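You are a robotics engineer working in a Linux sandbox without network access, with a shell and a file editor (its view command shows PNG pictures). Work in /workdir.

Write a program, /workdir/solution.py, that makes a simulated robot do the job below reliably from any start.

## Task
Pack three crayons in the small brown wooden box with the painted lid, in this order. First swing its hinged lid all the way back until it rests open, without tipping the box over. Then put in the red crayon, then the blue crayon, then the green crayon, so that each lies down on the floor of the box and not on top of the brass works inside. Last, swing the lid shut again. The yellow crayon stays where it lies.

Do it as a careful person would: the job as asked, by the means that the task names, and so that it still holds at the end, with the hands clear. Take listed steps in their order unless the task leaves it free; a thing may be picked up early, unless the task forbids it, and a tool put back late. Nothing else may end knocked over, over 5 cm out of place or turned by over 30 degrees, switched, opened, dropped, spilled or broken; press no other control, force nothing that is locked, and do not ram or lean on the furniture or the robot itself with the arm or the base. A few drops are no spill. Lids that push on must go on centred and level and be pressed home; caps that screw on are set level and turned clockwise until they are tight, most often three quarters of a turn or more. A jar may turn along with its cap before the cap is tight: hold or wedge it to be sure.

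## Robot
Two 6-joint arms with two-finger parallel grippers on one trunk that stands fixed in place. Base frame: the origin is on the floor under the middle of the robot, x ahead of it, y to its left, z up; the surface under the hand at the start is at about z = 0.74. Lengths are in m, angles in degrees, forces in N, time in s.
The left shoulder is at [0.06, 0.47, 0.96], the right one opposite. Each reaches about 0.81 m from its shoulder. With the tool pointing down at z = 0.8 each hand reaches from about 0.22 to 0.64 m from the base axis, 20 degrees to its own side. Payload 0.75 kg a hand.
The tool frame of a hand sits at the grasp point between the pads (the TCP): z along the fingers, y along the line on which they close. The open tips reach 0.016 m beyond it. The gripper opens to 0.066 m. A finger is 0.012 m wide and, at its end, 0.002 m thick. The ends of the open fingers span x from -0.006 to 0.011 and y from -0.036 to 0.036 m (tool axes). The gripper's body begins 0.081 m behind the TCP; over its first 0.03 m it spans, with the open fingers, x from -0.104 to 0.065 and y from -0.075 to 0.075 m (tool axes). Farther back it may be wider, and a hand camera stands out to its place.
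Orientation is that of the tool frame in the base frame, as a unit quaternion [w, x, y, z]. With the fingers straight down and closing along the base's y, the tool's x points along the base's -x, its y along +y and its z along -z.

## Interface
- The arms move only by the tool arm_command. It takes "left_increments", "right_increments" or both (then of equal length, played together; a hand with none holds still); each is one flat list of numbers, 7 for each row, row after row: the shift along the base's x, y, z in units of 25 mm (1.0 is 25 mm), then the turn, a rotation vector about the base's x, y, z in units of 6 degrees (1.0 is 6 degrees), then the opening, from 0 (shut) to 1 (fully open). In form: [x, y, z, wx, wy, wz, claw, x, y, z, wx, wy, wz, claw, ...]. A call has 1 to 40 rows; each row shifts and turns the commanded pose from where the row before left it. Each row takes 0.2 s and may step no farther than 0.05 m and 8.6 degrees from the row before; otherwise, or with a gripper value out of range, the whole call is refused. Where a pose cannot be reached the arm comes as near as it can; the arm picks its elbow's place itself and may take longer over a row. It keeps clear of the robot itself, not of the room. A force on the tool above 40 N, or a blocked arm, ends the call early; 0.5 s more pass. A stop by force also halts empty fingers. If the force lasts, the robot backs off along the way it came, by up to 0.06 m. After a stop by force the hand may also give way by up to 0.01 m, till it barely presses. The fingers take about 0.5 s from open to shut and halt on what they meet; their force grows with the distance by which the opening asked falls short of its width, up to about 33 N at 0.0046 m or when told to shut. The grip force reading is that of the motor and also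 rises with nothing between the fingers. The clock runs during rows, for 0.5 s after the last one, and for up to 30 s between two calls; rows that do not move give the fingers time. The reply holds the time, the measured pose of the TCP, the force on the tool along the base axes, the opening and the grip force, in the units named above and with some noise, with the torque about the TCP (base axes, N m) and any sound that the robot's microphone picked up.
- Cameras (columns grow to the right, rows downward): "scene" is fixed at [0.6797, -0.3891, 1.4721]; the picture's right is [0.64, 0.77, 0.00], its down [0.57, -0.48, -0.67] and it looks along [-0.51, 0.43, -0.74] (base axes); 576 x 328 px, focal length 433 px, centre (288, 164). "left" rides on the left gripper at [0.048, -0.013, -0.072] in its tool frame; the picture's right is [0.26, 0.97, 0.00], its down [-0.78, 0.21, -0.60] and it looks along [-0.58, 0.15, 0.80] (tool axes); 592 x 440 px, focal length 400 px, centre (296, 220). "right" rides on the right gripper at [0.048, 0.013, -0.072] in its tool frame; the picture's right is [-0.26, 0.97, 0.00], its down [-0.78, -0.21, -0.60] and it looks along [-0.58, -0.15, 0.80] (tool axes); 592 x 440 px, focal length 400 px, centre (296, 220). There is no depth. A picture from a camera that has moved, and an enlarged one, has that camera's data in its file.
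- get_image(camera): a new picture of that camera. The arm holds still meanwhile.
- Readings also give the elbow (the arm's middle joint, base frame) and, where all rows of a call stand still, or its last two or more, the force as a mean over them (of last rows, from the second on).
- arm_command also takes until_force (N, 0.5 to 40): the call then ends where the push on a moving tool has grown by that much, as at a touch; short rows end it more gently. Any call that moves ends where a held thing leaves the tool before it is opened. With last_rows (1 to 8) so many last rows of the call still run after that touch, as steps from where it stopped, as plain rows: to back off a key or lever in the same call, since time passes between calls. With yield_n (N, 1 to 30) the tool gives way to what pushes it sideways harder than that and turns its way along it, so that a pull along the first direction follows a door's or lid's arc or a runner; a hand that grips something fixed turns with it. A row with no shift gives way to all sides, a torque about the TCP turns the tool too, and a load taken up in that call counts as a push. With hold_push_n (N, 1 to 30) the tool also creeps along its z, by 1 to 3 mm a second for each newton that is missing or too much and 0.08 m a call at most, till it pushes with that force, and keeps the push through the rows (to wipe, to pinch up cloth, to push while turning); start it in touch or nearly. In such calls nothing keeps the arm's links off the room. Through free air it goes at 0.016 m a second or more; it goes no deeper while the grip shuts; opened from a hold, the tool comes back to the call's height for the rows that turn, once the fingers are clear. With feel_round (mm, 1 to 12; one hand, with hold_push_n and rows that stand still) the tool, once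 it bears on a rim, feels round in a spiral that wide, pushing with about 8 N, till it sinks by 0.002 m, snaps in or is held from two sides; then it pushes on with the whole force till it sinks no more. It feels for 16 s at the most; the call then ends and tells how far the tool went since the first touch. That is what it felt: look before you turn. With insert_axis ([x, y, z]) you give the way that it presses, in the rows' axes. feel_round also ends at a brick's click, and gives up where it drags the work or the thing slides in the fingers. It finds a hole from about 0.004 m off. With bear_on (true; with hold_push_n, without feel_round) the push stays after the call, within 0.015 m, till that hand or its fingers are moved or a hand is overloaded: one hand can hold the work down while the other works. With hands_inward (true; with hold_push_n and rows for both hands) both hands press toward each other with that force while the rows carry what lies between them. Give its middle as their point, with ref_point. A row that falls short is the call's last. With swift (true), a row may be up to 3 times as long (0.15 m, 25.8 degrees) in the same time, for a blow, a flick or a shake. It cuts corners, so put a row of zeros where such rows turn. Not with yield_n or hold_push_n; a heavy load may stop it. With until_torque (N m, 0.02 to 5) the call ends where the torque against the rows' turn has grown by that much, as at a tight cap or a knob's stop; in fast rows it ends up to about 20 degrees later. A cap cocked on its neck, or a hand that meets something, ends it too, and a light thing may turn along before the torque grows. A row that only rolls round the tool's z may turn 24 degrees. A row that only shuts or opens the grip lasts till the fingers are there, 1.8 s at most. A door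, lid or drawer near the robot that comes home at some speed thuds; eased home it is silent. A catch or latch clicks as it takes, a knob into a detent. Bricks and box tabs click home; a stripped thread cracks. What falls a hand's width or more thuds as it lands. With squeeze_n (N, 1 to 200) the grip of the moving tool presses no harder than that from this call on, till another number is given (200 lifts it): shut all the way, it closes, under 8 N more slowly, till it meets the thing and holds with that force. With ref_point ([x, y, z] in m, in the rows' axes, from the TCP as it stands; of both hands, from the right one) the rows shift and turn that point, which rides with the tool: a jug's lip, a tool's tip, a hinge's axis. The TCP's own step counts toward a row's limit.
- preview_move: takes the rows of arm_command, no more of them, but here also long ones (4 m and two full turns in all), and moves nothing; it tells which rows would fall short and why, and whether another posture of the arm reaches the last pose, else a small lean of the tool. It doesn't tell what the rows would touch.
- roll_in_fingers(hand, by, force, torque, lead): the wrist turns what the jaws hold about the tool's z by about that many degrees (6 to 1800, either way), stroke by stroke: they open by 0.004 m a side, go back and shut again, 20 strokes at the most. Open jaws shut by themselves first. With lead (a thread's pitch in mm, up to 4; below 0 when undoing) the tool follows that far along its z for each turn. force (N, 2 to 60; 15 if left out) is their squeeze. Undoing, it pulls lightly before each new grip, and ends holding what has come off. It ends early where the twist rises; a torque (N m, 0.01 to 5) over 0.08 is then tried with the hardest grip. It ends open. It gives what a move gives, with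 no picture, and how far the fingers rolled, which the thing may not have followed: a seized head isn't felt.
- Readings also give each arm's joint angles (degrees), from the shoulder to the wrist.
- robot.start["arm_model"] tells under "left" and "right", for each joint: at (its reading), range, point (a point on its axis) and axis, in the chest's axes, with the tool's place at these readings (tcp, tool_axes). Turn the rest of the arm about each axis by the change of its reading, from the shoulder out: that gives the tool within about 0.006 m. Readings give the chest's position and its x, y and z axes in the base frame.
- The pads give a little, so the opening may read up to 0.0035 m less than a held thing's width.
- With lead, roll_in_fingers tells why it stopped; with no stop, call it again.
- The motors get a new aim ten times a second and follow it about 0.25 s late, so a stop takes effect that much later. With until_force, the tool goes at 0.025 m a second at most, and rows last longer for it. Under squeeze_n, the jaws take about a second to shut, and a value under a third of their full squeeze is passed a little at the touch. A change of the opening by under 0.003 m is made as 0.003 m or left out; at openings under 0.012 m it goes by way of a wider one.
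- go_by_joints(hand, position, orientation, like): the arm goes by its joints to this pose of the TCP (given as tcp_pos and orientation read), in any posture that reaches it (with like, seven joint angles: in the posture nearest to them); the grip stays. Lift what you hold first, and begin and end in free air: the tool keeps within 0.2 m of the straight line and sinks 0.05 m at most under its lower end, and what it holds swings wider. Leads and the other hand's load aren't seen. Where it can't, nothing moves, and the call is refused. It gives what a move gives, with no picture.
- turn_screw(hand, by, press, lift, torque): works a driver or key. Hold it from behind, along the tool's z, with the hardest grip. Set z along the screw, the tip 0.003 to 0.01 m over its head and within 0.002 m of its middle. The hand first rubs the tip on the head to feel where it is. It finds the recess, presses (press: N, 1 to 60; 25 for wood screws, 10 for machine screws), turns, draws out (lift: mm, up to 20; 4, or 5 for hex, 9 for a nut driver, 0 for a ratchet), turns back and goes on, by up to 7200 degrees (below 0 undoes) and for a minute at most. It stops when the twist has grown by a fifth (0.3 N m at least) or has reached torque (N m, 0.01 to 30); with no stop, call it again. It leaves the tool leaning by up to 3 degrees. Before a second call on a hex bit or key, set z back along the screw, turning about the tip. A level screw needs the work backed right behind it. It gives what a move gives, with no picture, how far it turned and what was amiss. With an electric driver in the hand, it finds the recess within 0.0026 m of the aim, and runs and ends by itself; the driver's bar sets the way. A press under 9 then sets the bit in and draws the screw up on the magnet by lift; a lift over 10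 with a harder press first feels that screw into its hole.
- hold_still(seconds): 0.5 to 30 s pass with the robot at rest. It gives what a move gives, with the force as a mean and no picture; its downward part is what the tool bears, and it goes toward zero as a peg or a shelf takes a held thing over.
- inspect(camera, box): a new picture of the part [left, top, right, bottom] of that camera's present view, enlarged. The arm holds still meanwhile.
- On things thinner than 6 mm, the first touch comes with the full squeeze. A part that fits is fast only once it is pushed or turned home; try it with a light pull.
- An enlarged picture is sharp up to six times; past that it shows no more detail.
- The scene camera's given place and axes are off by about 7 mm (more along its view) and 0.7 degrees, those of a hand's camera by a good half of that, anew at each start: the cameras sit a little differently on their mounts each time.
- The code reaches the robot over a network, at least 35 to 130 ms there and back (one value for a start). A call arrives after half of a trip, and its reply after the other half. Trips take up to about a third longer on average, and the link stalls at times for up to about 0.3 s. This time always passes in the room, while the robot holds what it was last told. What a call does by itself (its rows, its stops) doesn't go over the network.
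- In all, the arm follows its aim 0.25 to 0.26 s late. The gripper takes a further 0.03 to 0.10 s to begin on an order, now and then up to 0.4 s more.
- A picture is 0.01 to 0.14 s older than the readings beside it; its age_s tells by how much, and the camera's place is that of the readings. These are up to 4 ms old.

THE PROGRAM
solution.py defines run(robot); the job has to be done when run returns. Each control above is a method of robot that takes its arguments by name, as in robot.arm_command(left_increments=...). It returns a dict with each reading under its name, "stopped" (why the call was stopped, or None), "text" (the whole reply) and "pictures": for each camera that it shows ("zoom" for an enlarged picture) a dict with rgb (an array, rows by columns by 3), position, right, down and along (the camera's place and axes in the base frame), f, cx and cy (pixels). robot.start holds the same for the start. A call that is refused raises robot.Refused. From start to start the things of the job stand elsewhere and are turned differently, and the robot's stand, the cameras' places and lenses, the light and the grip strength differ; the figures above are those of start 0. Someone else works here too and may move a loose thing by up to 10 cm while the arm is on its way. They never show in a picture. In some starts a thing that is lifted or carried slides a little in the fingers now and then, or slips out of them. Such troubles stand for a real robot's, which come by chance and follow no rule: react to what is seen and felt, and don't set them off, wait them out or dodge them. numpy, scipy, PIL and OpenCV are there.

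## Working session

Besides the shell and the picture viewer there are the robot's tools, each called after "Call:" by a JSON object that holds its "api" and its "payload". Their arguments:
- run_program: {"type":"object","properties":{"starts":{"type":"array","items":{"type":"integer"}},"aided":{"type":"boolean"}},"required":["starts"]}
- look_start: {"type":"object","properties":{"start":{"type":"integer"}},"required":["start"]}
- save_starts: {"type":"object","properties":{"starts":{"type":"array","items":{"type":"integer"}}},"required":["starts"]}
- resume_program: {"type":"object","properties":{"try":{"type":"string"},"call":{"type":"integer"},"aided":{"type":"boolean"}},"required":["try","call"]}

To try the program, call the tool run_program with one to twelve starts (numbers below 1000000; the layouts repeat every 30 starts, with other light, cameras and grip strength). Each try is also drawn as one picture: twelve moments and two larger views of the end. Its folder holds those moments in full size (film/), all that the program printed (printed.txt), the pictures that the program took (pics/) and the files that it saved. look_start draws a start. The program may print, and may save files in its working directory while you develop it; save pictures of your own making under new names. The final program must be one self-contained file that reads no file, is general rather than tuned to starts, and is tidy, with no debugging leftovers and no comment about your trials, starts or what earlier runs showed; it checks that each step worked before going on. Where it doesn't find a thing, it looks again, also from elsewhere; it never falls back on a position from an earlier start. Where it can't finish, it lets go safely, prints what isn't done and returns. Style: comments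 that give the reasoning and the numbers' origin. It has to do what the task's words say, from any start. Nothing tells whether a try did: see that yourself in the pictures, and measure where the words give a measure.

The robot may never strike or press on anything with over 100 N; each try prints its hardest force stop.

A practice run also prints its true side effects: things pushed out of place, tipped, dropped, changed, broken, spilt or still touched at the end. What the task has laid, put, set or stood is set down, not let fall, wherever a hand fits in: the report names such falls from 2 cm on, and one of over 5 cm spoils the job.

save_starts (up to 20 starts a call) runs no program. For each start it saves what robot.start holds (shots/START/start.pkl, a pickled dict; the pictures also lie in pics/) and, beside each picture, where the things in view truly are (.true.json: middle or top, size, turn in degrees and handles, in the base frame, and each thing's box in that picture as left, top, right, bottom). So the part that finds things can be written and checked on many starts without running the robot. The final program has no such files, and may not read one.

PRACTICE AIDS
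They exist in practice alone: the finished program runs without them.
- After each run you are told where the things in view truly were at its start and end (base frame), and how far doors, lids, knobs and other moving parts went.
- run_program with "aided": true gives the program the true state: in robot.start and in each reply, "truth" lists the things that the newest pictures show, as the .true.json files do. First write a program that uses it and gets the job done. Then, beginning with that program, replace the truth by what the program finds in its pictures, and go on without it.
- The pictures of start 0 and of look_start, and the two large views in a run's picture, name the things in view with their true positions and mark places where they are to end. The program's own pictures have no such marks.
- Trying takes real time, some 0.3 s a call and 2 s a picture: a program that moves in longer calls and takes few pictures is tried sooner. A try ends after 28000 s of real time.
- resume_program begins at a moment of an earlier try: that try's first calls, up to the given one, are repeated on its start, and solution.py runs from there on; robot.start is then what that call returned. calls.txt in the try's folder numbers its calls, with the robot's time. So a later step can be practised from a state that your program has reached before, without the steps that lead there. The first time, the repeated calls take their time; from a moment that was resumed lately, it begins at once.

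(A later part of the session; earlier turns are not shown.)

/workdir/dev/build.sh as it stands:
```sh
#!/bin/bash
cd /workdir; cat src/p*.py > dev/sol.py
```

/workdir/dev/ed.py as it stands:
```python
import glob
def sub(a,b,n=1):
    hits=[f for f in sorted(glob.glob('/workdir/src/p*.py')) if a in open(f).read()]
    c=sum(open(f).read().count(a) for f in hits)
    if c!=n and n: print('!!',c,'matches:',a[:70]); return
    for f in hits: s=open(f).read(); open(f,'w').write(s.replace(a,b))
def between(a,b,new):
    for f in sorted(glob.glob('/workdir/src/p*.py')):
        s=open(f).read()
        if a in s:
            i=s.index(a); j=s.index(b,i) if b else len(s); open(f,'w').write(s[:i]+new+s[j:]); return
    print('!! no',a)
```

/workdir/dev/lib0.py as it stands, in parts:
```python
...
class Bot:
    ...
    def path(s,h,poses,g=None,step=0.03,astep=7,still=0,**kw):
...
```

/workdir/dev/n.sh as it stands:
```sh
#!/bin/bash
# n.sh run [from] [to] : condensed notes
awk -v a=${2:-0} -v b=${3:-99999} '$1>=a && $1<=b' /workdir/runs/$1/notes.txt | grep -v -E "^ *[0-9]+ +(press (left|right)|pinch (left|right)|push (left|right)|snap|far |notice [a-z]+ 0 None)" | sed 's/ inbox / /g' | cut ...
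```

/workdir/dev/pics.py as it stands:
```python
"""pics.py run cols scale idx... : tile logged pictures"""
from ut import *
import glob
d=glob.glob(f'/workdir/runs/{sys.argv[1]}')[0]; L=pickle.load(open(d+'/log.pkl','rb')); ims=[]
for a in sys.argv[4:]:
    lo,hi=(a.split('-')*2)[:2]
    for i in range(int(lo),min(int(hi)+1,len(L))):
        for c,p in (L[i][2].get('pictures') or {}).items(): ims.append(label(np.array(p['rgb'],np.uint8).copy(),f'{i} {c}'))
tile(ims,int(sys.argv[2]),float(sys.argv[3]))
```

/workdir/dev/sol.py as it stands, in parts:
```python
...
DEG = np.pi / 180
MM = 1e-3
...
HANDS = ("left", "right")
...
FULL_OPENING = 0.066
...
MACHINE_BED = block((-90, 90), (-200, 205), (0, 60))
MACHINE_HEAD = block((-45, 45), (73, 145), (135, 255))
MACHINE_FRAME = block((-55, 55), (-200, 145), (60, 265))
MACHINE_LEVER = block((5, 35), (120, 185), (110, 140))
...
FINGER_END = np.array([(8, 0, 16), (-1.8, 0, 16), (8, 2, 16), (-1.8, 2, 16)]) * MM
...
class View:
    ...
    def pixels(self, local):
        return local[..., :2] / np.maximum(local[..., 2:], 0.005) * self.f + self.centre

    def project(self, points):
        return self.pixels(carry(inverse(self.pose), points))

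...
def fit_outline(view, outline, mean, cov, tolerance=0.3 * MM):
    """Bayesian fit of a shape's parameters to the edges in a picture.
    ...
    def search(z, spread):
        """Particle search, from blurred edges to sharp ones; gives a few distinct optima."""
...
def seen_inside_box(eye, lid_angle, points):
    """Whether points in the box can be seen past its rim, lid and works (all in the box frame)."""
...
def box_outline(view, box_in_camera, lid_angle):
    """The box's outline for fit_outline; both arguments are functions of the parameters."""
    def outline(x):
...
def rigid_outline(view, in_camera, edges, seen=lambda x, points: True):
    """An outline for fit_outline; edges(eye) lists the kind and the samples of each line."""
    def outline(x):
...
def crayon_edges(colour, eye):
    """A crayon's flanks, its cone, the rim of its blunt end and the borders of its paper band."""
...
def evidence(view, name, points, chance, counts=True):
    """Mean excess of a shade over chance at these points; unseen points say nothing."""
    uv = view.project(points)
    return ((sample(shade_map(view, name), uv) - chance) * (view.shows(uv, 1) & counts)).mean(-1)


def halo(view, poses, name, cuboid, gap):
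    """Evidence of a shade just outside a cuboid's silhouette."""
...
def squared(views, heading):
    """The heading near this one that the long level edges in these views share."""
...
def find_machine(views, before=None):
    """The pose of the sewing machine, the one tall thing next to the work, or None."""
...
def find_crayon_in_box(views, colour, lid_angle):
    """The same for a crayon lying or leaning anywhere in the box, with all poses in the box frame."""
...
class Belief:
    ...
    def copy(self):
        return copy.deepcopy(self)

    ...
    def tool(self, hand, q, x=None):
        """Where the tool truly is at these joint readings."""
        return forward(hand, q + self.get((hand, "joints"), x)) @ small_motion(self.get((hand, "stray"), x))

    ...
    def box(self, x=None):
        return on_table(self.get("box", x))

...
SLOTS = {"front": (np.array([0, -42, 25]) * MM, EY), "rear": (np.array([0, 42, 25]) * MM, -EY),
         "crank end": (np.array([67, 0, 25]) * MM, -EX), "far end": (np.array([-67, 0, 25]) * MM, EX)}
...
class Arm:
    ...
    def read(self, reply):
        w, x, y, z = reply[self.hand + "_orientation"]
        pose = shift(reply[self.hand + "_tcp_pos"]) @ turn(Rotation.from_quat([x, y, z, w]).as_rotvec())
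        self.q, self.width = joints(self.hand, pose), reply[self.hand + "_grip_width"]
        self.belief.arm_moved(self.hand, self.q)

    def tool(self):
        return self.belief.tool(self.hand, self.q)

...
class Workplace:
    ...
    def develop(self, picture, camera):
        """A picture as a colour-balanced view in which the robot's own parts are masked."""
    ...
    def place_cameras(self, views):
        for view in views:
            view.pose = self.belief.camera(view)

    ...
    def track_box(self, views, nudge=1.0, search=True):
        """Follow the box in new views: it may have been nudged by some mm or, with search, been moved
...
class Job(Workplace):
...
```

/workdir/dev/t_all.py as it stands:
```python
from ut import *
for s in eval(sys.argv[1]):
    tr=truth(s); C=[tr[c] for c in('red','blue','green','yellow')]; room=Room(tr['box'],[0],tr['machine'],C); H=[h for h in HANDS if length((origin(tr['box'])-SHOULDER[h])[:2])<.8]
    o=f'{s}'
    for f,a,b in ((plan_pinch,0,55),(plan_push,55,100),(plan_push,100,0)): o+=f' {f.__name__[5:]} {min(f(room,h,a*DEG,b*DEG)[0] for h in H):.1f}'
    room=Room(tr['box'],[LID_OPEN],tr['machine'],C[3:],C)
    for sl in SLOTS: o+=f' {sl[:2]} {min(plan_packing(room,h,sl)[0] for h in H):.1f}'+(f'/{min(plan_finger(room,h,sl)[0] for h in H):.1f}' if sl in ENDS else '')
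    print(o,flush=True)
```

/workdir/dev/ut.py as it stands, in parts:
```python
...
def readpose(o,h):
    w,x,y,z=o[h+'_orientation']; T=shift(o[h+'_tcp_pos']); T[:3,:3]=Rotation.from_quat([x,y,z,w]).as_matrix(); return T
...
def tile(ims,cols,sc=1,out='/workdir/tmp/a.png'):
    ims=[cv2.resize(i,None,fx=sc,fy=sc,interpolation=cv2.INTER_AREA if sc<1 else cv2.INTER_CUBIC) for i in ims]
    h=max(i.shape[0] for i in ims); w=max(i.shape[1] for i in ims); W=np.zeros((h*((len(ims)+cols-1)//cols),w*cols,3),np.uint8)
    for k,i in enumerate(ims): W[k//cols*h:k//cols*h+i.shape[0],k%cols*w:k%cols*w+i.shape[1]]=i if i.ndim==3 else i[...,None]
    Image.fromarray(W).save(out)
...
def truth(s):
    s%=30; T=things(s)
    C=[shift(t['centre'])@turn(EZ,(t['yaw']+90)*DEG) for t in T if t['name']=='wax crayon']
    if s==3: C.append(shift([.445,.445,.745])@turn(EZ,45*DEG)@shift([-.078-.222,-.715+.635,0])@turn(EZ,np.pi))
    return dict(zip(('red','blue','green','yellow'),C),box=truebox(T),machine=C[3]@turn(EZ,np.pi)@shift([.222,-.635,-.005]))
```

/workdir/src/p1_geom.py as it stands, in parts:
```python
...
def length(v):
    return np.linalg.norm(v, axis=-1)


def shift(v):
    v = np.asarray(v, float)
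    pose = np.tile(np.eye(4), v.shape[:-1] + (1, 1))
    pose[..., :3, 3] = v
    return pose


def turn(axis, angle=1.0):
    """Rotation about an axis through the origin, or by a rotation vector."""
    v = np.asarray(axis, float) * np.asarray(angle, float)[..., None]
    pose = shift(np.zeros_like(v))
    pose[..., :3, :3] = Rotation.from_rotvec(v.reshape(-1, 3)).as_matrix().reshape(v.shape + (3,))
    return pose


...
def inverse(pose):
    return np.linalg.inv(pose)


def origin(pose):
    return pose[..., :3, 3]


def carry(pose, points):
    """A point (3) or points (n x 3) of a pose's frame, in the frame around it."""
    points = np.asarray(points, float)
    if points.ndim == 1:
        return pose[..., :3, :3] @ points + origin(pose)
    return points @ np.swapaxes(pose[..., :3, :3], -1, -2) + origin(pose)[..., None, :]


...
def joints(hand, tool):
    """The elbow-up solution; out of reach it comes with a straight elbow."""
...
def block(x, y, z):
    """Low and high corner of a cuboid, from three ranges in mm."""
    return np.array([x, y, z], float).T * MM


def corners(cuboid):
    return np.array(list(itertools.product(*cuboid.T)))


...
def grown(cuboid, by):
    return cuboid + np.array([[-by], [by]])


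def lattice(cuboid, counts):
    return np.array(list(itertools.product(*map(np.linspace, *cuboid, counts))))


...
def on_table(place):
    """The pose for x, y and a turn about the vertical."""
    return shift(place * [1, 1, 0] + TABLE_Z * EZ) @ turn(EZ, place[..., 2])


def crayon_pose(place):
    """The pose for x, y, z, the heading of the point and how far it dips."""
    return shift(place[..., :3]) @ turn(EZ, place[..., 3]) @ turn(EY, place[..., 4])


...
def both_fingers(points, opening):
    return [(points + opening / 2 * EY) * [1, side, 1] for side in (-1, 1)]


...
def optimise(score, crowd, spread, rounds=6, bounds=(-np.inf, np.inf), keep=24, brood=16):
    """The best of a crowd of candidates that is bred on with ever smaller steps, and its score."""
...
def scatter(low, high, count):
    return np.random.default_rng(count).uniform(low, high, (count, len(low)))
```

View /workdir/tmp/a.png

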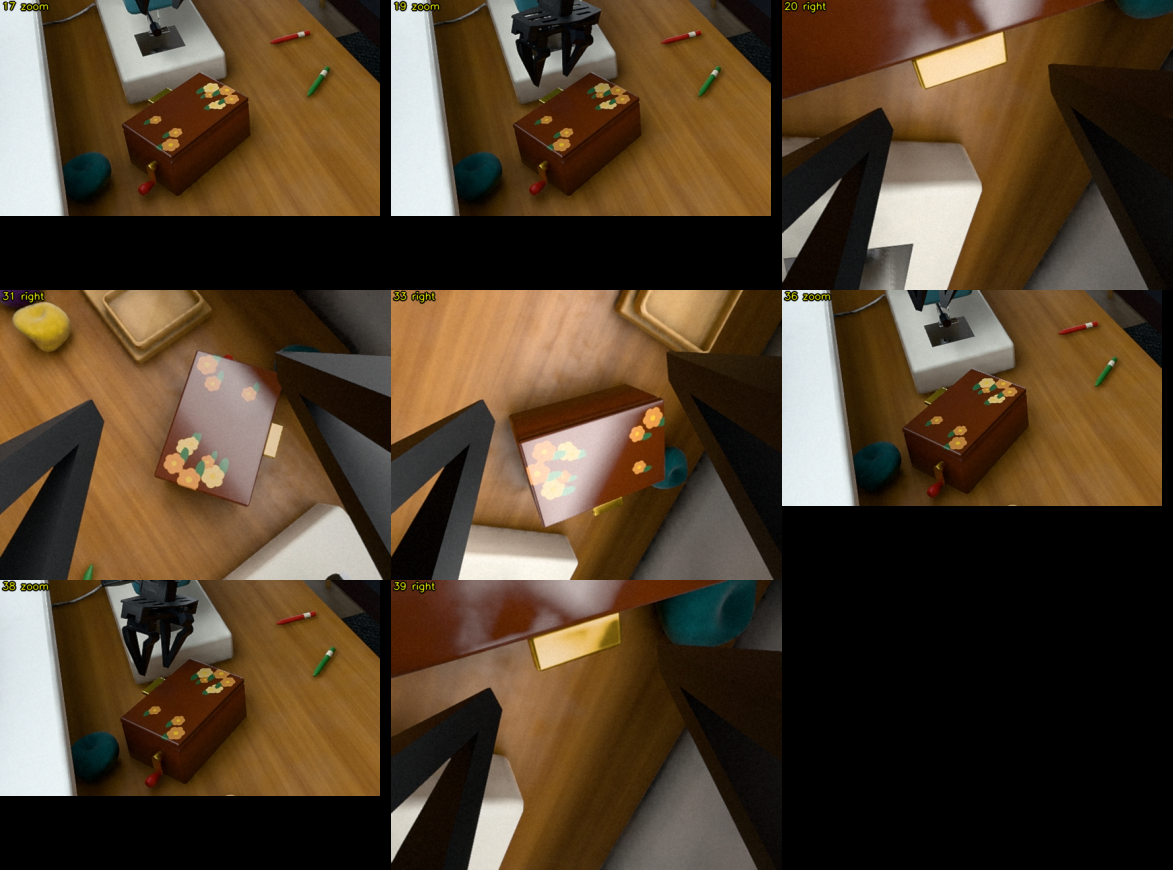

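```bash
cd /workdir; cat > dev/t_a.py <<'E'
from ut import *
r='039_start2534'
L=pickle.load(open(f'/workdir/runs/{r}/log.pkl','rb')); S=pickle.load(open(f'/workdir/runs/{r}/states.pkl','rb'))
for sn,rng in ((14,range(20,28)),(33,range(39,47))):
  b=S[sn]['belief']
  for i in rng:
    n,k,o=L[i]; q=joints('right',readpose(o,'right')); T=inverse(b.box())@b.tool('right',q)
    f=both_fingers(FINGER_END[:2],o['right_grip_width'])
    print(i,n[:3],(q/DEG).round(),*[(carry(T,x)/MM).round().ravel() for x in f],o['right_contact_force'],o['right_grip_width'])
E
python dev/t_a.py; grep -h "tab width" runs/03[2349]*/notes.txt | awk '{printf "%s %s %s %s; ", $4,$6,$7,$8}'; python dev/pics.py 039_start728 2 0.8 95-99
```

```text
0.04 [0.8 0.1 -0.9]; 0.04 [-0.4 1.6 1.4]; 0.0398 [-0.2 -0.2 0.6]; 0.0395 [0.1 -0.3 4.5]; 0.0388 [0.9 0.7 0.9]; 0.0399 [0 1.1 -0.8]; 0.0397 [-0.2 -1.1 5.3]; 0.0397 [-1.2 0.2 -1.8]; 0.04 [0.2 1.7 -0.9]; 0.0398 [-0.5 0 1.5]; 0.0399 [0.2 0.3 0.1]; 0 [-1.9 -0 -0]; 0 [-0.3 -0.1 3.6]; 0 [0.4 -1 4]; 0.0004 [0.3 -0.6 0.3]; 0 [-0.4 -0.2 -0.4]; 0 [-1.7 3.3 -2.6]; 0 [-0.4 -0.1 0.3]; 0.0006 [-1.6 2 -2.8]; 0 [1.1 -0.5 -0.5]; 0.0398 [0.5 0.2 0.1]; 0.037 [-0.3 0.1 -0.1]; 0.0398 [-0.8 0.6 0.1]; 0.0399 [1.1 1.6 -0]; 0.0398 [0 -1 0.2]; 0.0365 [0.6 0.4 0.8]; 0.0398 [0.8 -0.3 0.5]; 0.0399 [0.6 -0.7 -0.2]; 0.04 [-0.8 0.5 0.6]; 0.04 [-0 0 1]; 0.0398 [-0 0.5 -0.4]; 0.04 [-0.7 -0.4 0.2]; 0.0399 [2.7 -2.7 6.4]; 0.0376 [-0.6 -0.3 0.3]; 0.0403 [2.4 0.7 5.4]; 0.0057 [3.9 1.7 11.6]; 0.0369 [2.7 0.5 6.8]; 0.0397 [0.9 1 -0]; 0.0386 [-0.1 0.3 1.2]; 0.0381 [1.5 1.6 1.3]; 0.0397 [0.1 0.8 -0.6]; 0.0399 [-0.4 -0.9 0.6]; Traceback (most recent call last):
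  File "/workdir/dev/t_a.py", line 7, in <module>
    n,k,o=L[i]; q=joints('right',readpose(o,'right')); T=inverse(b.box())@b.tool('right',q)
                                 ~~~~~~~~^^^^^^^^^^^
  File "/workdir/dev/ut.py", line 8, in readpose
    w,x,y,z=o[h+'_orientation']; T=shift(o[h+'_tcp_pos']); T[:3,:3]=Rotation.from_quat([x,y,z,w]).as_matrix(); return T
            ~^^^^^^^^^^^^^^^^^^
KeyError: 'right_orientation'
```

View /workdir/tmp/a.png

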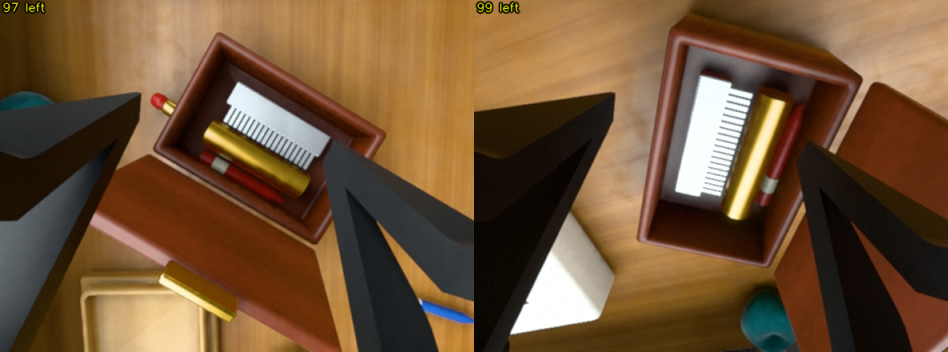

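```bash
cd /workdir; sed -i 's/    n,k,o=L\[i\]; q=/    n,k,o=L[i]\n    if "right_orientation" not in o: continue\n    q=/' dev/t_a.py; cat >> dev/t_a.py <<'E'
L=pickle.load(open(f'/workdir/runs/039_start728/log.pkl','rb'))
for i in (97,99): print(carry(inverse(truth(8)['box']),L[i][2]['pictures']['left']['position']))
E
python dev/t_a.py; cat dev/t_ib.py
```

```text
21 arm [35. 55. 46. -9. 61. 97.] [-32. -63.  75. -31. -73.  76.] [ 25. -59.  93.  26. -69.  94.] [-21.9, -15.4, 1.7] 0.06
22 arm [35. 58. 43. -9. 61. 97.] [-26. -64.  56. -25. -73.  57.] [ 31. -59.  75.  32. -69.  76.] [-24.9, -16.4, 1.4] 0.06
23 arm [35. 58. 42. -9. 62. 97.] [-25. -65.  60. -24. -75.  61.] [ 32. -60.  79.  33. -70.  80.] [16.9, 11.2, 0.6] 0.06
24 arm [35. 58. 43. -9. 62. 96.] [-28. -62.  57. -27. -72.  58.] [ 29. -58.  75.  30. -68.  75.] [-7.9, -6.5, -2.0] 0.06
25 arm [35. 58. 42. -9. 62. 96.] [-24. -65.  62. -23. -74.  63.] [ 33. -60.  80.  33. -70.  81.] [-12.8, -9.7, -2.5] 0.06
26 arm [35. 58. 41. -9. 62. 96.] [  4. -63.  78.   4. -73.  78.] [  9. -62.  79.  10. -72.  80.] [0.7, -1.1, 3.1] 0.0057
27 arm [35. 58. 41. -9. 63. 95.] [ -1. -63.  78.  -0. -73.  79.] [ 16. -61.  84.  17. -71.  85.] [-6.0, -3.3, -0.7] 0.018
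import sys,re,glob
for f in sorted(glob.glob('../runs/'+sys.argv[1]+'/notes.txt')):
  for l in open(f):
    m=re.search(r'(\d+) in box (\w+) (\S+)\s+\[(.*?)\] err.*true\s+\[(.*?)\]',l.replace('inbox',''))
    if m:
        a=list(map(float,m[4].split())); t=list(map(float,m[5].split()))
        if abs(a[2]-t[2])>4: print(f.split('/')[2],m[1],m[2],m[3],a,t)Traceback (most recent call last):
  File "/workdir/dev/t_a.py", line 5, in <module>
    b=S[sn]['belief']
      ~^^^^
KeyError: 33
```

```bash
cd /workdir; cat > dev/t_cmd.py <<'E'
from ut import *
def cmds(r):
    L=pickle.load(open(f'/workdir/runs/{r}/log.pkl','rb')); aim={}
    for i,(n,k,o) in enumerate(L):
        if n=='go_by_joints': aim[k['hand']]=readpose({'h_orientation':k['orientation'],'h_tcp_pos':k['position']},'h')
        for h in HANDS:
            if h+'_increments' in k and h in aim:
                A=[]
                for row in np.reshape(k[h+'_increments'],(-1,7)):
                    p=origin(aim[h])+row[:3]*.025; aim[h]=turn(row[3:6]*6*DEG)@aim[h]; aim[h][:3,3]=p; A.append(aim[h])
                yield i,h,joints(h,np.array(A)),joints(h,readpose(o,h)),o
                if o['stopped']: aim[h]=readpose(o,h)
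if __name__=='__main__':
    for i,h,c,q,o in cmds(sys.argv[1]):
        if any(int(x.split('-')[0])<=i<=int(x.split('-')[1]) for x in sys.argv[2:]): print(i,len(c),(q/DEG).round(2)[[0,1,2,4]],'cmd-q',((c[-1]-q)/DEG).round(2)[[0,1,2,4]],o[h+'_tcp_pos'],o[h+'_contact_force'])
E
python dev/t_cmd.py 039_start2534 18-26 40-45; python dev/t_cmd.py 039_start2233 18-26; python - <<'E'
import sys; sys.path.insert(0,'/workdir/dev')
from ut import *
L=pickle.load(open(f'/workdir/runs/039_start728/log.pkl','rb'))
for i in (97,99): print(carry(inverse(truth(8)['box']),L[i][2]['pictures']['left']['position']))
E
```

```text
18 14 [35.56 52.32 47.39 62.24] cmd-q [-0.01 -0.2  -1.11 -0.15] [0.5913, -0.1267, 0.8583] [-20.5, -14.6, 0.2]
21 5 [35.41 54.67 46.15 60.83] cmd-q [-0.09  0.17 -1.59  0.24] [0.5959, -0.1242, 0.8413] [-21.9, -15.4, 1.7]
22 10 [35.25 58.08 43.04 60.71] cmd-q [-0.11 -0.48 -0.79  0.25] [0.6014, -0.1216, 0.8227] [-24.9, -16.4, 1.4]
23 3 [35.2  58.25 41.91 61.81] cmd-q [-0.08 -1.87 -0.1  -0.18] [0.6027, -0.1222, 0.8267] [16.9, 11.2, 0.6]
24 4 [35.32 58.15 42.72 61.56] cmd-q [ 0.09 -1.6  -0.32 -0.1 ] [0.5992, -0.1213, 0.8228] [-7.9, -6.5, -2.0]
25 3 [35.07 58.19 41.79 61.74] cmd-q [-0.05 -1.73 -0.1  -0.5 ] [0.6033, -0.1217, 0.828] [-12.8, -9.7, -2.5]
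26 4 [35.03 57.71 41.42 62.  ] cmd-q [ 0.1  -1.22  0.08 -0.31] [0.6051, -0.1212, 0.8355] [0.7, -1.1, 3.1]
40 5 [32.58 56.28 46.81 49.67] cmd-q [ 0.06  0.08 -1.89  0.97] [0.6218, -0.1119, 0.8315] [-23.2, -16.3, 1.2]
41 19 [32.65 59.91 42.47 50.63] cmd-q [-0.13 -0.06 -1.7   0.74] [0.6273, -0.1077, 0.8166] [-18.9, -12.5, 1.8]
42 3 [32.53 59.97 41.42 51.09] cmd-q [-0.09 -1.56 -0.63  0.18] [0.6302, -0.1071, 0.8222] [-17.7, -10.7, -2.1]
43 4 [32.61 59.91 41.63 51.02] cmd-q [ 0.07 -1.44 -0.02  0.02] [0.6291, -0.1063, 0.8216] [-3.4, -2.6, 0.9]
44 4 [32.45 60.   41.55 51.01] cmd-q [-0.07 -1.59  0.31 -0.11] [0.6301, -0.1076, 0.8211] [7.7, 5.7, 0.4]
45 4 [32.49 60.09 40.56 51.94] cmd-q [-0.08 -1.59  0.48 -0.68] [0.631, -0.1072, 0.8252] [-15.8, -10.9, 0.7]
18 7 [25.26 51.76 47.59 73.74] cmd-q [ 0.05 -0.29 -1.06  0.86] [0.5825, -0.1878, 0.8546] [6.5, 3.9, 5.7]
21 4 [25.52 53.49 47.54 72.05] cmd-q [ 0.23 -0.65 -0.91 -0.03] [0.5835, -0.1841, 0.8377] [-26.2, -13.2, 0.9]
22 7 [25.8  55.25 46.6  71.07] cmd-q [ 0.23 -0.79 -0.2  -0.5 ] [0.5854, -0.18, 0.825] [-21.3, -11.2, 2.0]
23 3 [25.76 55.16 46.77 71.31] cmd-q [ 0.3  -1.87 -0.15  0.12] [0.5842, -0.1806, 0.825] [-4.2, -2.0, -2.1]
24 3 [25.85 55.08 46.9  71.03] cmd-q [ 0.19 -1.89 -0.06 -0.21] [0.5845, -0.1801, 0.8251] [-16.2, -8.6, -2.0]
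25 3 [25.89 55.17 46.69 71.2 ] cmd-q [ 0.2  -2.05  0.32 -0.53] [0.5846, -0.1801, 0.8252] [3.7, 1.5, -0.7]
26 4 [25.88 55.18 45.96 71.66] cmd-q [ 0.09 -1.98  0.33 -0.44] [0.5862, -0.1795, 0.829] [-1.9, -0.4, 0.7]
[0.0195 0.0163 0.3173]
[-0.0996 -0.0213  0.2393]
```

```bash
cd /workdir; cat > dev/t_a.py <<'E'
from t_cmd import *
import glob
rows=[];mv=[]
for d in sorted(glob.glob('/workdir/runs/03[2349]*')):
    last={}
    for i,h,c,q,o in cmds(d.split('/')[-1]):
        if h in last and not o['stopped']:
            pc,pq,po=last[h]
            if len(c)<=4: rows.append((q[2]/DEG,(q-pq)[2]/DEG,(c[-1]-pq)[2]/DEG,(o[h+'_tcp_pos'][2]-po[h+'_tcp_pos'][2])/MM,abs(o[h+'_grip_width']-po[h+'_grip_width'])>.002,(c[-1]-q)[2]/DEG))
        last[h]=c,q,o
R=np.array(rows)
for a,b in ((30,43),(43,48),(48,55),(55,65),(65,80),(80,150)):
    m=(R[:,0]>=a)&(R[:,0]<b); g=R[m&(R[:,4]>0)]; s=R[m&(R[:,4]==0)]; u=s[s[:,1]<-.1]; dn=s[s[:,1]>.1]
    print(a,b,'grip',len(g),'dq',np.percentile(g[:,1],[10,50,90]).round(2),'dz',np.percentile(g[:,3],[10,50,90]).round(1),'| settle up',len(u),np.percentile(u[:,5],[10,50,90]).round(2),'down',len(dn),np.percentile(dn[:,5],[10,50,90]).round(2))
E
python dev/t_a.py
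```

```text
30 43 grip 21 dq [-0.84 -0.23  0.22] dz [-0.5  0.2  4.1] | settle up 9 [-1.13 -0.32 -0.1 ] down 5 [-0.33 -0.13  0.16]
43 48 grip 37 dq [-0.44 -0.01  0.34] dz [-1.5  0.3  2.7] | settle up 14 [-0.89 -0.11  0.37] down 15 [-0.8   0.06  0.91]
48 55 grip 130 dq [-0.34 -0.07  0.23] dz [-1.7  0.2  1.3] | settle up 25 [-1.44 -0.71 -0.38] down 33 [-0.91 -0.34  0.49]
55 65 grip 183 dq [-0.25  0.01  0.33] dz [-1.6  0.1  1.1] | settle up 32 [-1.29 -0.69  0.19] down 50 [-0.66 -0.05  0.42]
65 80 grip 172 dq [-0.18  0.01  0.2 ] dz [-1.1  0.   0.9] | settle up 21 [-0.99 -0.43  0.04] down 30 [-0.31  0.11  0.57]
80 150 grip 207 dq [-0.12  0.02  0.23] dz [-0.5  0.2  1.3] | settle up 27 [-0.9  -0.57 -0.24] down 41 [-0.48 -0.    0.4 ]
```

```bash
cd /workdir; export OMP_NUM_THREADS=1; (python dev/t_all.py 'range(0,30,2)' > tmp/o1.txt &  python dev/t_all.py 'range(1,30,2)' > tmp/o2.txt; wait); sort -n tmp/o1.txt tmp/o2.txt | sed 's/pinch //; s/push //g'
```

```text
Still running in the background as job /tmp/bash_jobs.1000/c3032d8d8fbe (pid 9898).
```

```bash
cd /workdir; cat > dev/t_a.py <<'E'
from ut import *
r='039_start2835'
S=pickle.load(open(f'/workdir/runs/{r}/states.pkl','rb')); k=sorted(S)[1]
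job=Job.__new__(Job); job.__dict__.update(S[k]); job.place_cameras(job.overviews); tr=truth(15); M=job.belief.box()@inverse(tr['box'])@tr['machine']; print(origin(M),origin(job.machine),origin(find_machine(job.overviews)))
ims=[]
for v in [job.overviews[i] for i in (1,3,5,6,7)]:
    im=v.rgb.clip(0,255).astype(np.uint8)
    for c,col in ((MACHINE_BED,(255,0,0)),(MACHINE_HEAD,(0,255,0)),(MACHINE_FRAME,(255,0,255)),(MACHINE_LEVER,(0,0,255))):
        P=corners(c)
        for a,b in itertools.combinations(P,2):
            if (a!=b).sum()==1:
                pts=carry(M,np.linspace(a,b,30)); pts=pts[carry(inverse(v.pose),pts)[:,2]>.03]
                if len(pts)>1: cv2.polylines(im,[v.project(pts).astype(np.int32)],False,col)
    ims.append(im)
tile(ims,3,.75)
E
python dev/t_a.py
```

```text
[ 0.5705 -0.3132  0.74  ] [ 0.5587 -0.2985  0.74  ] [ 0.5674 -0.2964  0.74  ]
```

View /workdir/tmp/a.png

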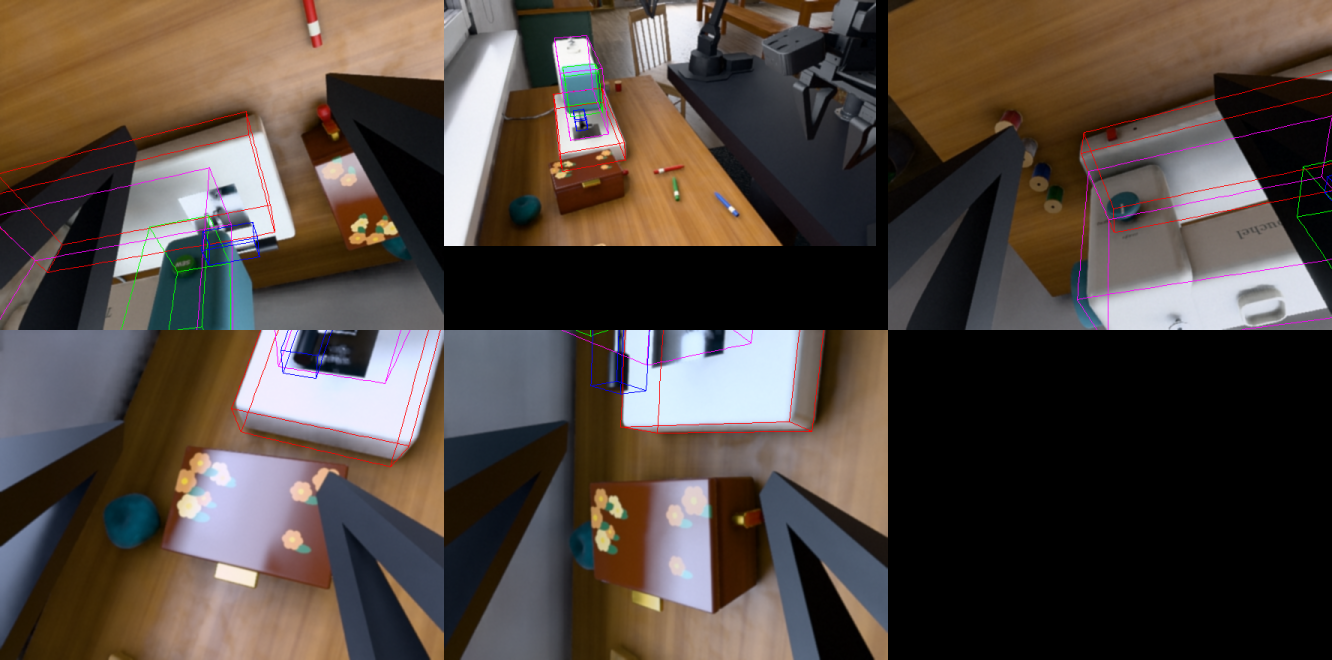

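```bash
cat /tmp/bash_jobs.1000/c3032d8d8fbe/stdout
```

```text
0 0.2 0.1 0.0 fr 0.4 re 0.3 cr 0.4/0.6 fa 0.4/0.3
1 0.3 0.1 0.1 fr 0.4 re 0.4 cr 0.4/0.5 fa 3.4/3.9
2 0.2 0.1 0.1 fr 0.3 re 0.3 cr 0.4/0.4 fa 0.3/0.3
3 2.2 0.1 0.1 fr 0.4 re 0.5 cr 31.0/224.9 fa 1.6/0.4
4 0.2 0.1 0.0 fr 0.4 re 0.3 cr 1.4/0.7 fa 0.4/0.3
5 0.2 0.1 0.1 fr 0.3 re 0.3 cr 0.4/0.5 fa 0.4/0.4
6 0.2 0.1 0.1 fr 0.4 re 0.3 cr 1.6/1.3 fa 0.4/0.3
7 0.2 0.1 0.1 fr 0.4 re 0.3 cr 0.4/0.5 fa 1.7/1.4
8 0.2 0.1 0.0 fr 0.4 re 0.3 cr 0.5/0.7 fa 0.4/0.3
9 0.2 0.1 0.5 fr 0.4 re 0.5 cr 0.7/0.5 fa 0.7/1.4
10 0.7 0.2 0.1 fr 0.4 re 0.4 cr 4.5/4.3 fa 0.4/0.4
11 0.2 0.1 0.0 fr 0.4 re 0.3 cr 0.9/0.7 fa 0.4/0.3
12 2.3 0.1 0.1 fr 0.4 re 0.5 cr 1.6/0.5 fa 18.7/5.8
13 0.4 0.1 0.1 fr 0.4 re 0.3 cr 2.9/1.3 fa 0.4/0.3
14 1.7 0.2 0.1 fr 0.4 re 0.4 cr 8.4/62.9 fa 0.6/0.5
15 0.3 0.2 0.4 fr 0.6 re 0.6 cr 0.4/0.6 fa 4.4/10.0
16 1.6 0.2 0.1 fr 0.5 re 0.5 cr 8.9/32.2 fa 0.6/0.4
17 4.0 0.6 0.1 fr 1.1 re 1.3 cr 35.3/40.0 fa 2.0/1.0
18 0.2 0.1 0.1 fr 0.4 re 0.3 cr 0.3/0.4 fa 0.4/0.3
19 0.2 0.1 0.1 fr 0.4 re 0.4 cr 0.4/0.4 fa 0.4/0.5
20 0.4 0.1 0.1 fr 0.4 re 0.3 cr 3.9/0.8 fa 0.4/0.3
21 1.4 0.1 0.1 fr 0.4 re 0.4 cr 0.6/0.5 fa 10.6/28.0
22 0.2 0.1 0.2 fr 0.3 re 0.3 cr 0.4/0.5 fa 0.4/0.3
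23 2.2 0.2 0.1 fr 0.4 re 0.4 cr 45.6/21.8 fa 1.6/0.5
24 0.2 0.1 0.4 fr 0.4 re 0.3 cr 0.4/0.5 fa 0.4/0.4
25 1.6 0.1 0.1 fr 0.4 re 0.3 cr 0.7/0.4 fa 9.8/46.5
26 0.2 0.3 0.0 fr 0.5 re 0.6 cr 1.1/0.7 fa 0.7/0.4
27 0.2 0.1 0.1 fr 0.4 re 0.3 cr 1.2/0.6 fa 0.3/0.3
28 0.3 0.1 0.0 fr 0.4 re 0.3 cr 0.4/0.4 fa 2.3/0.6
29 0.2 0.1 0.1 fr 0.3 re 0.3 cr 0.4/0.5 fa 0.3/0.3
```

```bash
cd /workdir/dev; cat > e1.py <<'E'
from ed import *
between("def find_machine(views, before=None):","def box_score",'''def machine_score(view, poses, gap):
    """How much a picture shows the machine's colours so far inside its outline, and not so far outside."""
    head = lattice(grown(MACHINE_HEAD, -gap / 2 - 3 * MM), (3, 3, 3))
    bed = lattice(grown(MACHINE_BED, -gap / 2 - 3 * MM), (4, 8, 2))[1::2]
    white = carry(poses, np.vstack([bed[(np.abs(bed[:, :2]) > [0.05, 0.16]).any(1)],
                                    lattice(block((-25, 25), (-170, 30), (230, 230)), (2, 4, 1))]))
    return (evidence(view, "enamel", carry(poses, head), 0.3) - halo(view, poses, "enamel", MACHINE_HEAD, gap)
            + 0.5 * evidence(view, "white", white, 0.6) - evidence(view, "table", white, 0)
            + halo(view, poses, "table", MACHINE_BED, gap))


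def find_machine(views):
    """The pose of the sewing machine, the one tall thing next to the work, or None.
    Its back is to the wall, so its front is turned more or less towards the robot."""
    bounds = [0.3, -0.8, -100 * DEG], [0.9, 0.8, 100 * DEG]
    place, value = optimise(lambda places: sum(machine_score(view, on_table(places), 0.02) for view in views),
                            scatter(*bounds, 6000), [0.04, 0.04, 0.3], 7, bounds, keep=40)
    place[2] = squared([view for view in views if view.camera == "scene"], place[2])
    return refine_machine(views, on_table(place)) if value > 0.55 else None


def refine_machine(views, machine):
    """The machine's pose, shifted by up to 3 cm to fit these views."""
    def score(shifts):
        return sum(machine_score(view, shift(shifts) @ machine, gap * MM) for view in views for gap in (4, 10, 20))

    bounds = block((-30, 30), (-30, 30), (0, 0))
    return shift(optimise(score, scatter(*bounds, 200), [5 * MM, 5 * MM, 0], 2, bounds, keep=8)[0]) @ machine


''')
E
python e1.py; ./build.sh; cat > t_a.py <<'E'
from ut import *
import glob
for d in sorted(glob.glob('/workdir/runs/03[2349]*')):
    S=pickle.load(open(d+'/states.pkl','rb')); s=int(d.split('start')[1])
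    if len(S)<2: continue
    job=Job.__new__(Job); job.__dict__.update(S[sorted(S)[1]]); job.place_cameras(job.overviews); tr=truth(s); M=job.belief.box()@inverse(tr['box'])@tr['machine']
    e=lambda m:(carry(inverse(M)@m,[0,.15,0])[:2]/MM).round()
    a=find_machine(job.overviews[:6]); b=refine_machine([v for v in job.overviews if v.camera in('scene',job.surveyor)],a); c=refine_machine(job.overviews[3:4]+job.overviews[6:],a)
    print(s,e(job.machine),e(a),e(b),e(c),end=' | ')
E
OMP_NUM_THREADS=1 python t_a.py | sed 's/\.//g; s/  */ /g'
```

```text
Traceback (most recent call last):
  File "/workdir/dev/t_a.py", line 6, in <module>
    job=Job.__new__(Job); job.__dict__.update(S[sorted(S)[1]]); job.place_cameras(job.overviews); tr=truth(s); M=job.belief.box()@inverse(tr['box'])@tr['machine']
                                                                                  ^^^^^^^^^^^^^
AttributeError: 'Job' object has no attribute 'overviews'
```

```bash
cd /workdir; W=170 dev/n.sh 039_start2835 55 122 | grep -E "in box|entry|inserted|tip|Done"; sed -i 's/03\[2349\]/03[349]/' dev/t_a.py; cd dev; OMP_NUM_THREADS=1 python t_a.py | sed 's/\.//g; s/  */ /g'
```

```text
 71 entry 0.85 [-0.275 49.1 5.47 52.7]
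 83 inserted box [593 -10 -172] lid 100.5 /[100] err [-10.5 9.8] -0.1 [23.4 -42.6 63 -0.1 49.5] err [14.7 -6.2 -0] yaw 2 dip 49/44 true [27 -41 63] z [28 99] miss [-0.1 -
 92 in box red 1 [24.6 -41.6 27 0.3 0.8] err [11.5 -5.7 2] yaw 19 dip 1/90 true [24 -41 25] z [20 30]
 92 ## Done: pack the red crayon
101 entry 0.817 [1 46.6 35.7 53.2]
111 inserted box [593 -9 -173] lid 100.2 /[100] err [-10.6 8.7] -0.6 [22.6 37.7 60.6 4.2 46.8] err [13.1 -6.5 -1.4] yaw 28 dip 47/55 true [25 38 62] z [25 100] miss [-0.4
120 in box blue 1 [8.6 41.8 27.2 0.9 -0.4] err [11 -9 2.2] yaw -1 dip -0/0 true [8 41 25] z [20 31]
120 ## Done: pack the blue crayon
15 [ -7 157] [ 1 169] [ 6 152] [ 6 153] | 18 [ 6 162] [ 6 152] [ 7 157] [ 6 145] | 19 [ 9 158] [ 8 149] [ 8 146] [ 8 146] | 20 [-15 134] [-17 137] [ -4 149] [ -5 148] | 21 [ 16 151] [ 2 125] [ 2 146] [ 7 146] | 22 [ 8 196] [ 42 183] [ 42 195] [ 50 183] | 19 [ 6 159] [ 8 149] [ 6 145] [ 7 143] | 24 [ 5 147] [ 13 151] [ 7 150] [ 3 151] | 25 [ 8 155] [ 4 149] [ 4 138] [ 4 138] | 26 [ -6 151] [ -5 156] [ 5 147] [ 5 151] | 27 [ -4 145] [ 6 152] [ -2 151] [ -2 151] | 28 [ -1 162] [ 2 148] [ 5 151] [ 5 148] | 29 [ 13 143] [ 6 149] [ 6 149] [ 1 147] | 1029 [-11 158] [ 1 148] [ -1 178] [ -2 151] | 126 [-22 161] [ -6 155] [ -1 155] [ -1 155] | 1631 [ 20 168] [ 5 145] [ 3 137] [ 4 154] | 1932 [ 1 150] [ 17 153] [ 2 152] [ 2 151] | 2233 [ 10 134] [ 7 150] [ 7 151] [ 6 143] | 2534 [ 21 152] [ 8 156] [ 9 155] [ 3 155] | 2835 [-10 165] [ 5 166] [ -1 146] [ -0 153] | 3136 [ 4 162] [ 8 153] [ 7 154] [ 11 155] | 3437 [ 0 146] [ 1 151] [ 1 151] [ -2 145] | 427 [ -2 156] [ 6 158] [ 2 145] [ 6 144] | 728 [ 1 152] [ 7 144] [ 8 139] [ 7 139] | 
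```

```bash
cd /workdir; cat > dev/t_pt.py <<'E'
import glob,re,sys,numpy as np
out={'f':[],'r':[]}
for f in sorted(glob.glob('/workdir/runs/'+sys.argv[1]+'/notes.txt')):
    e=None
    for l in open(f):
        m=re.search(r'entry \S+ \[(.*)\]',l)
        if m: e=np.array(m[1].split(),float)
        m=re.search(r'in box \w+ .*true inbox \[(.*?)\]',l)
        if m: t=np.array(m[1].split(),float)
        if 'Done: pack' in l and abs(t[1])>30: out['f' if t[1]<0 else 'r'].append((int(t[0]*np.sign(e[0])*np.sign(t[1])+45-e[3]),int(e[1]),int(e[3])))
for k,v in out.items(): print(k,[x[0] for x in sorted(v)],sorted(v)[-5:],sorted(v)[:3],sorted(x[2] for x in v)[-8:])
E
python dev/t_pt.py '03[2349]*'
```

```text
f [-2, -2, -1, -1, -1, 0, 0, 1, 1, 1, 2, 2, 2, 3, 3, 3, 4, 5, 5, 5, 5, 5, 5, 6, 6, 7, 8, 9, 16] [(6, 46, 50), (7, 45, 46), (8, 46, 46), (9, 45, 49), (16, 49, 52)] [(-2, 45, 46), (-2, 46, 47), (-1, 44, 49)] [49, 49, 50, 52, 52, 52, 53, 54]
r [-23, -13, -8, -4, -3, -3, -3, -3, -2, -2, -1, -1, -1, -1, -1, -1, 0, 0, 0, 0, 0, 0, 0, 0, 1, 1, 2, 4, 4] [(1, 24, 47), (1, 41, 48), (2, 41, 48), (4, 24, 46), (4, 41, 51)] [(-23, 50, 54), (-13, 44, 51), (-8, 38, 46)] [50, 51, 51, 52, 52, 52, 53, 54]
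```

```bash
cd /workdir/dev; cat > mk_ib.py <<'E'
from ut import *
import glob,re,os
os.makedirs('/workdir/tmp/ib',exist_ok=True)
for d in sorted(glob.glob('/workdir/runs/'+sys.argv[1]))[int(sys.argv[2])::2]:
    S=pickle.load(open(d+'/states.pkl','rb')); L=pickle.load(open(d+'/log.pkl','rb'))
    for l in open(d+'/notes.txt'):
        m=re.search(r'(\d+) in box (\w+) (\S+) inbox \[(.*?)\] err.*true inbox \[(.*?)\]',l)
        if not m or float(m[3])<.8: continue
        i=int(m[1]); job=Job.__new__(Job); job.__dict__.update(S[max(k for k in S if k<i)]); job.belief=job.belief.copy(); fb=[]
        for j in (i-2,i):
            if L[j][0]!='get_image': break
            h=L[j][1]['camera']; a=job.arms[h]; a.belief=job.belief; a.read(L[j-1][2]); a.opening=FULL_OPENING
            v=job.develop(L[j][2]['pictures'][h],h)
            if not job.track_box([v],.2 if fb else 3.): break
            v.pose=inverse(job.belief.box())@v.pose; v.shades={}; v.rgb=v.rgb.astype(np.float16); fb.append(v)
        if len(fb)==2: pickle.dump((fb,m[2],job.belief.lid(),np.array(m[5].split(),float)),open(f'/workdir/tmp/ib/{d.split("/")[-1]}_{i}.pkl','wb'))
E
cat > t_ib2.py <<'E'
from ut import *
import glob
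from multiprocessing import Pool
def f(p):
    fb,c,lid,t=pickle.load(open(p,'rb'))
    for v in fb: v.rgb=v.rgb.astype(np.float32)
    r=find_crayon_in_box(fb,c,lid); return p.split('/')[-1][:-4],t,(r[0][:3]/MM-t).round(1),round(r[1],2)
if __name__=='__main__':
    R=Pool(2).map(f,sorted(glob.glob('/workdir/tmp/ib/*.pkl'))); E=np.array([r[2] for r in R]); print(len(R),E.mean(0),E.std(0),min(r[3] for r in R))
    for r in R:
        if abs(r[2][2]-1)>3.5: print(*r)
E
export OMP_NUM_THREADS=1; (python mk_ib.py '03[349]*' 0 & python mk_ib.py '03[349]*' 1; wait); time python t_ib2.py
```

```text
100 [ 0.076 -0.086  1.444] [1.3368 0.7861 2.8357] 0.9
033_start21_106 [  4. -41.  25.] [-0.7 -0.6 -3.1] 0.98
034_start25_105 [  9. -42.  25.] [3.9 0.3 5.1] 0.98
034_start25_107 [  9. -42.  25.] [ 5.8 -0.7  6.7] 0.98
034_start25_136 [-0. 39. 25.] [1.7 0.3 5. ] 1.0
034_start26_80 [ -3. -41.  25.] [-0.2 -2.6  6.6] 0.93
034_start26_82 [ -3. -41.  25.] [-2.4 -1.   8.1] 0.97
034_start28_136 [ -5. -42.  25.] [1.3 0.8 5. ] 1.0
039_start2233_141 [  1. -42.  25.] [ 0.8  0.6 -2.9] 1.0
039_start2233_143 [  1. -42.  25.] [-1.8  1.3  4.9] 1.0
039_start2233_79 [-1. 42. 25.] [-7.2  0.2 12.2] 0.98
039_start427_135 [  4. -42.  25.] [-0.1  1.5 -2.9] 1.0
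039_start728_99 [ 1. 40. 25.] [-0.8 -0.8 18.2] 0.97
real	1m9.935s
user	2m6.247s
sys	0m7.918s
```

```bash
cd /workdir/dev; cat > e1.py <<'E'
from ed import *
between("    lying = [[*middle, np.arctan2(*inward[:2])","def find_crayon_in_hand",'''    def settled(place, value):
        """Colour alone leaves the height open by a centimetre; the edges in all views settle it."""
        for order in (views, views[::-1]):
            cov, merit = np.diag(np.square([3 * MM, 3 * MM, 8 * MM, 3 * DEG, 10 * DEG])), value
            for view in order:
                *fitted, share, count = fit_outline(view, outline(view), place, cov, 0.6 * MM)
                if share > 0.4 and count >= 10 and score(fitted[0][None])[0] > 0.5 * value:
                    (place, cov), merit = fitted, merit + share / len(views)
        return merit, place, value

    lying = [[*middle, np.arctan2(*inward[:2]) + way, 0] for middle, inward in SLOTS.values() for way in (0, np.pi)]
    spread = np.array([14 * MM, 7 * MM, 0, 5 * DEG, 0])
    flat = optimise(score, np.vstack([place + scatter(-spread, spread, 250) for place in lying]), spread / 2, keep=50)
    anyhow = optimise(score, scatter([-0.07, -0.05, 0.025, -np.pi, -0.8], [0.07, 0.05, 0.078, np.pi, 0.8], 20000),
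                      [4 * MM, 4 * MM, 4 * MM, 8 * DEG, 8 * DEG], 7, keep=50)
    near_flat = optimise(score, np.tile(flat[0], (30, 1)), [4 * MM, 4 * MM, 8 * MM, 4 * DEG, 12 * DEG], 7)
    found = flat, near_flat, anyhow
    least = max(value for _, value in found) - 0.2
    return max((settled(place, value) for place, value in found if value > least), key=first)[1:]


''')
E
python e1.py; ./build.sh; OMP_NUM_THREADS=1 python t_ib2.py
```

```text
100 [ 0.006 -0.119  1.427] [1.2729 0.8068 2.8499] 0.9
033_start21_106 [  4. -41.  25.] [-0.7 -0.6 -3.1] 0.98
034_start25_105 [  9. -42.  25.] [3.6 0.3 5.1] 0.97
034_start25_136 [-0. 39. 25.] [1.6 0.4 4.7] 1.0
034_start26_80 [ -3. -41.  25.] [-0.7 -2.8  6.9] 0.93
034_start26_82 [ -3. -41.  25.] [-2.3 -0.9  7.6] 0.97
034_start28_136 [ -5. -42.  25.] [1.3 0.8 5.1] 1.0
039_start2233_141 [  1. -42.  25.] [ 0.8  0.6 -2.9] 1.0
039_start2233_143 [  1. -42.  25.] [-1.7  1.2  4.8] 1.0
039_start2233_79 [-1. 42. 25.] [-7.2  0.2 12.2] 0.98
039_start2534_235 [-66.  -1.  25.] [-0.1 -1.7  6.4] 1.0
039_start427_135 [  4. -42.  25.] [-0.1  1.5 -2.9] 1.0
039_start728_99 [ 1. 40. 25.] [-0.9 -0.9 18.6] 0.97
```

```bash
cd /workdir/dev; cat > t_a.py <<'E'
from ut import *
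ims=[]
for n in sys.argv[1:]:
    fb,c,lid,t=pickle.load(open(f'/workdir/tmp/ib/{n}.pkl','rb'))
    for v in fb: v.rgb=v.rgb.astype(np.float32)
    pl,_=find_crayon_in_box(fb,c,lid); tp=pl.copy(); tp[:3]=t*MM; tp[4]=0
    for v in fb:
        uv=v.project(np.array([0,0,.04])); h=int(.1*v.f/length(origin(v.pose)-[0,0,.04])); k=480/(2*h)
        im=cv2.resize(cv2.getRectSubPix(v.rgb.clip(0,255).astype(np.uint8),(2*h,2*h),tuple(map(float,uv))),(480,480),interpolation=cv2.INTER_CUBIC)
        def dots(loc,col):
            for p in (v.pixels(loc)-uv)*k+239.5: cv2.circle(im,tuple((p*16).astype(int)),14,col,-1,cv2.LINE_AA,4)
        dots(box_outline(v,lambda x:inverse(v.pose),lambda x:lid)(0)[0](0),(0,255,255))
        for p,col in((pl,(255,255,0)),(tp,(0,255,0))):
            dots(rigid_outline(v,lambda x:inverse(v.pose)@crayon_pose(x),lambda e:crayon_edges(c,e),lambda x,P:seen_inside_box(origin(v.pose),lid,carry(crayon_pose(x),P)))(p)[0](p),col)
        ims.append(im)
tile(ims,2)
E
python t_a.py 039_start728_99 039_start2233_79; grep -E "^ *(97|99) track" ../runs/039_start728/notes.txt;  grep -E "^ *(77|79) (track|in box)" ../runs/039_start2233/notes.txt
```

```text
 97 track left 1 1.13 box [460 64 -31] lid 100.2 /[100] err [2.1 0.1] 0.6
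 99 track left 1 1.12 box [461 64 -31] lid 100.1 /[100] err [2.9 0.6] 0.6
 77 track right 1 1.27 box [571 -107 7] lid 100.2 /[100] err [6.2 -1.9] -0.6
 79 track right 1 1.17 box [572 -107 8] lid 100.3 /[100] err [7 -2] -0.4
 79 in box red 0.981 inbox [-2 42.3 23.8 180 4.8] err [6.7 -0.3 -1.2] yaw -1 dip 5/0 true inbox [-1 42 25] z [20 31]
```

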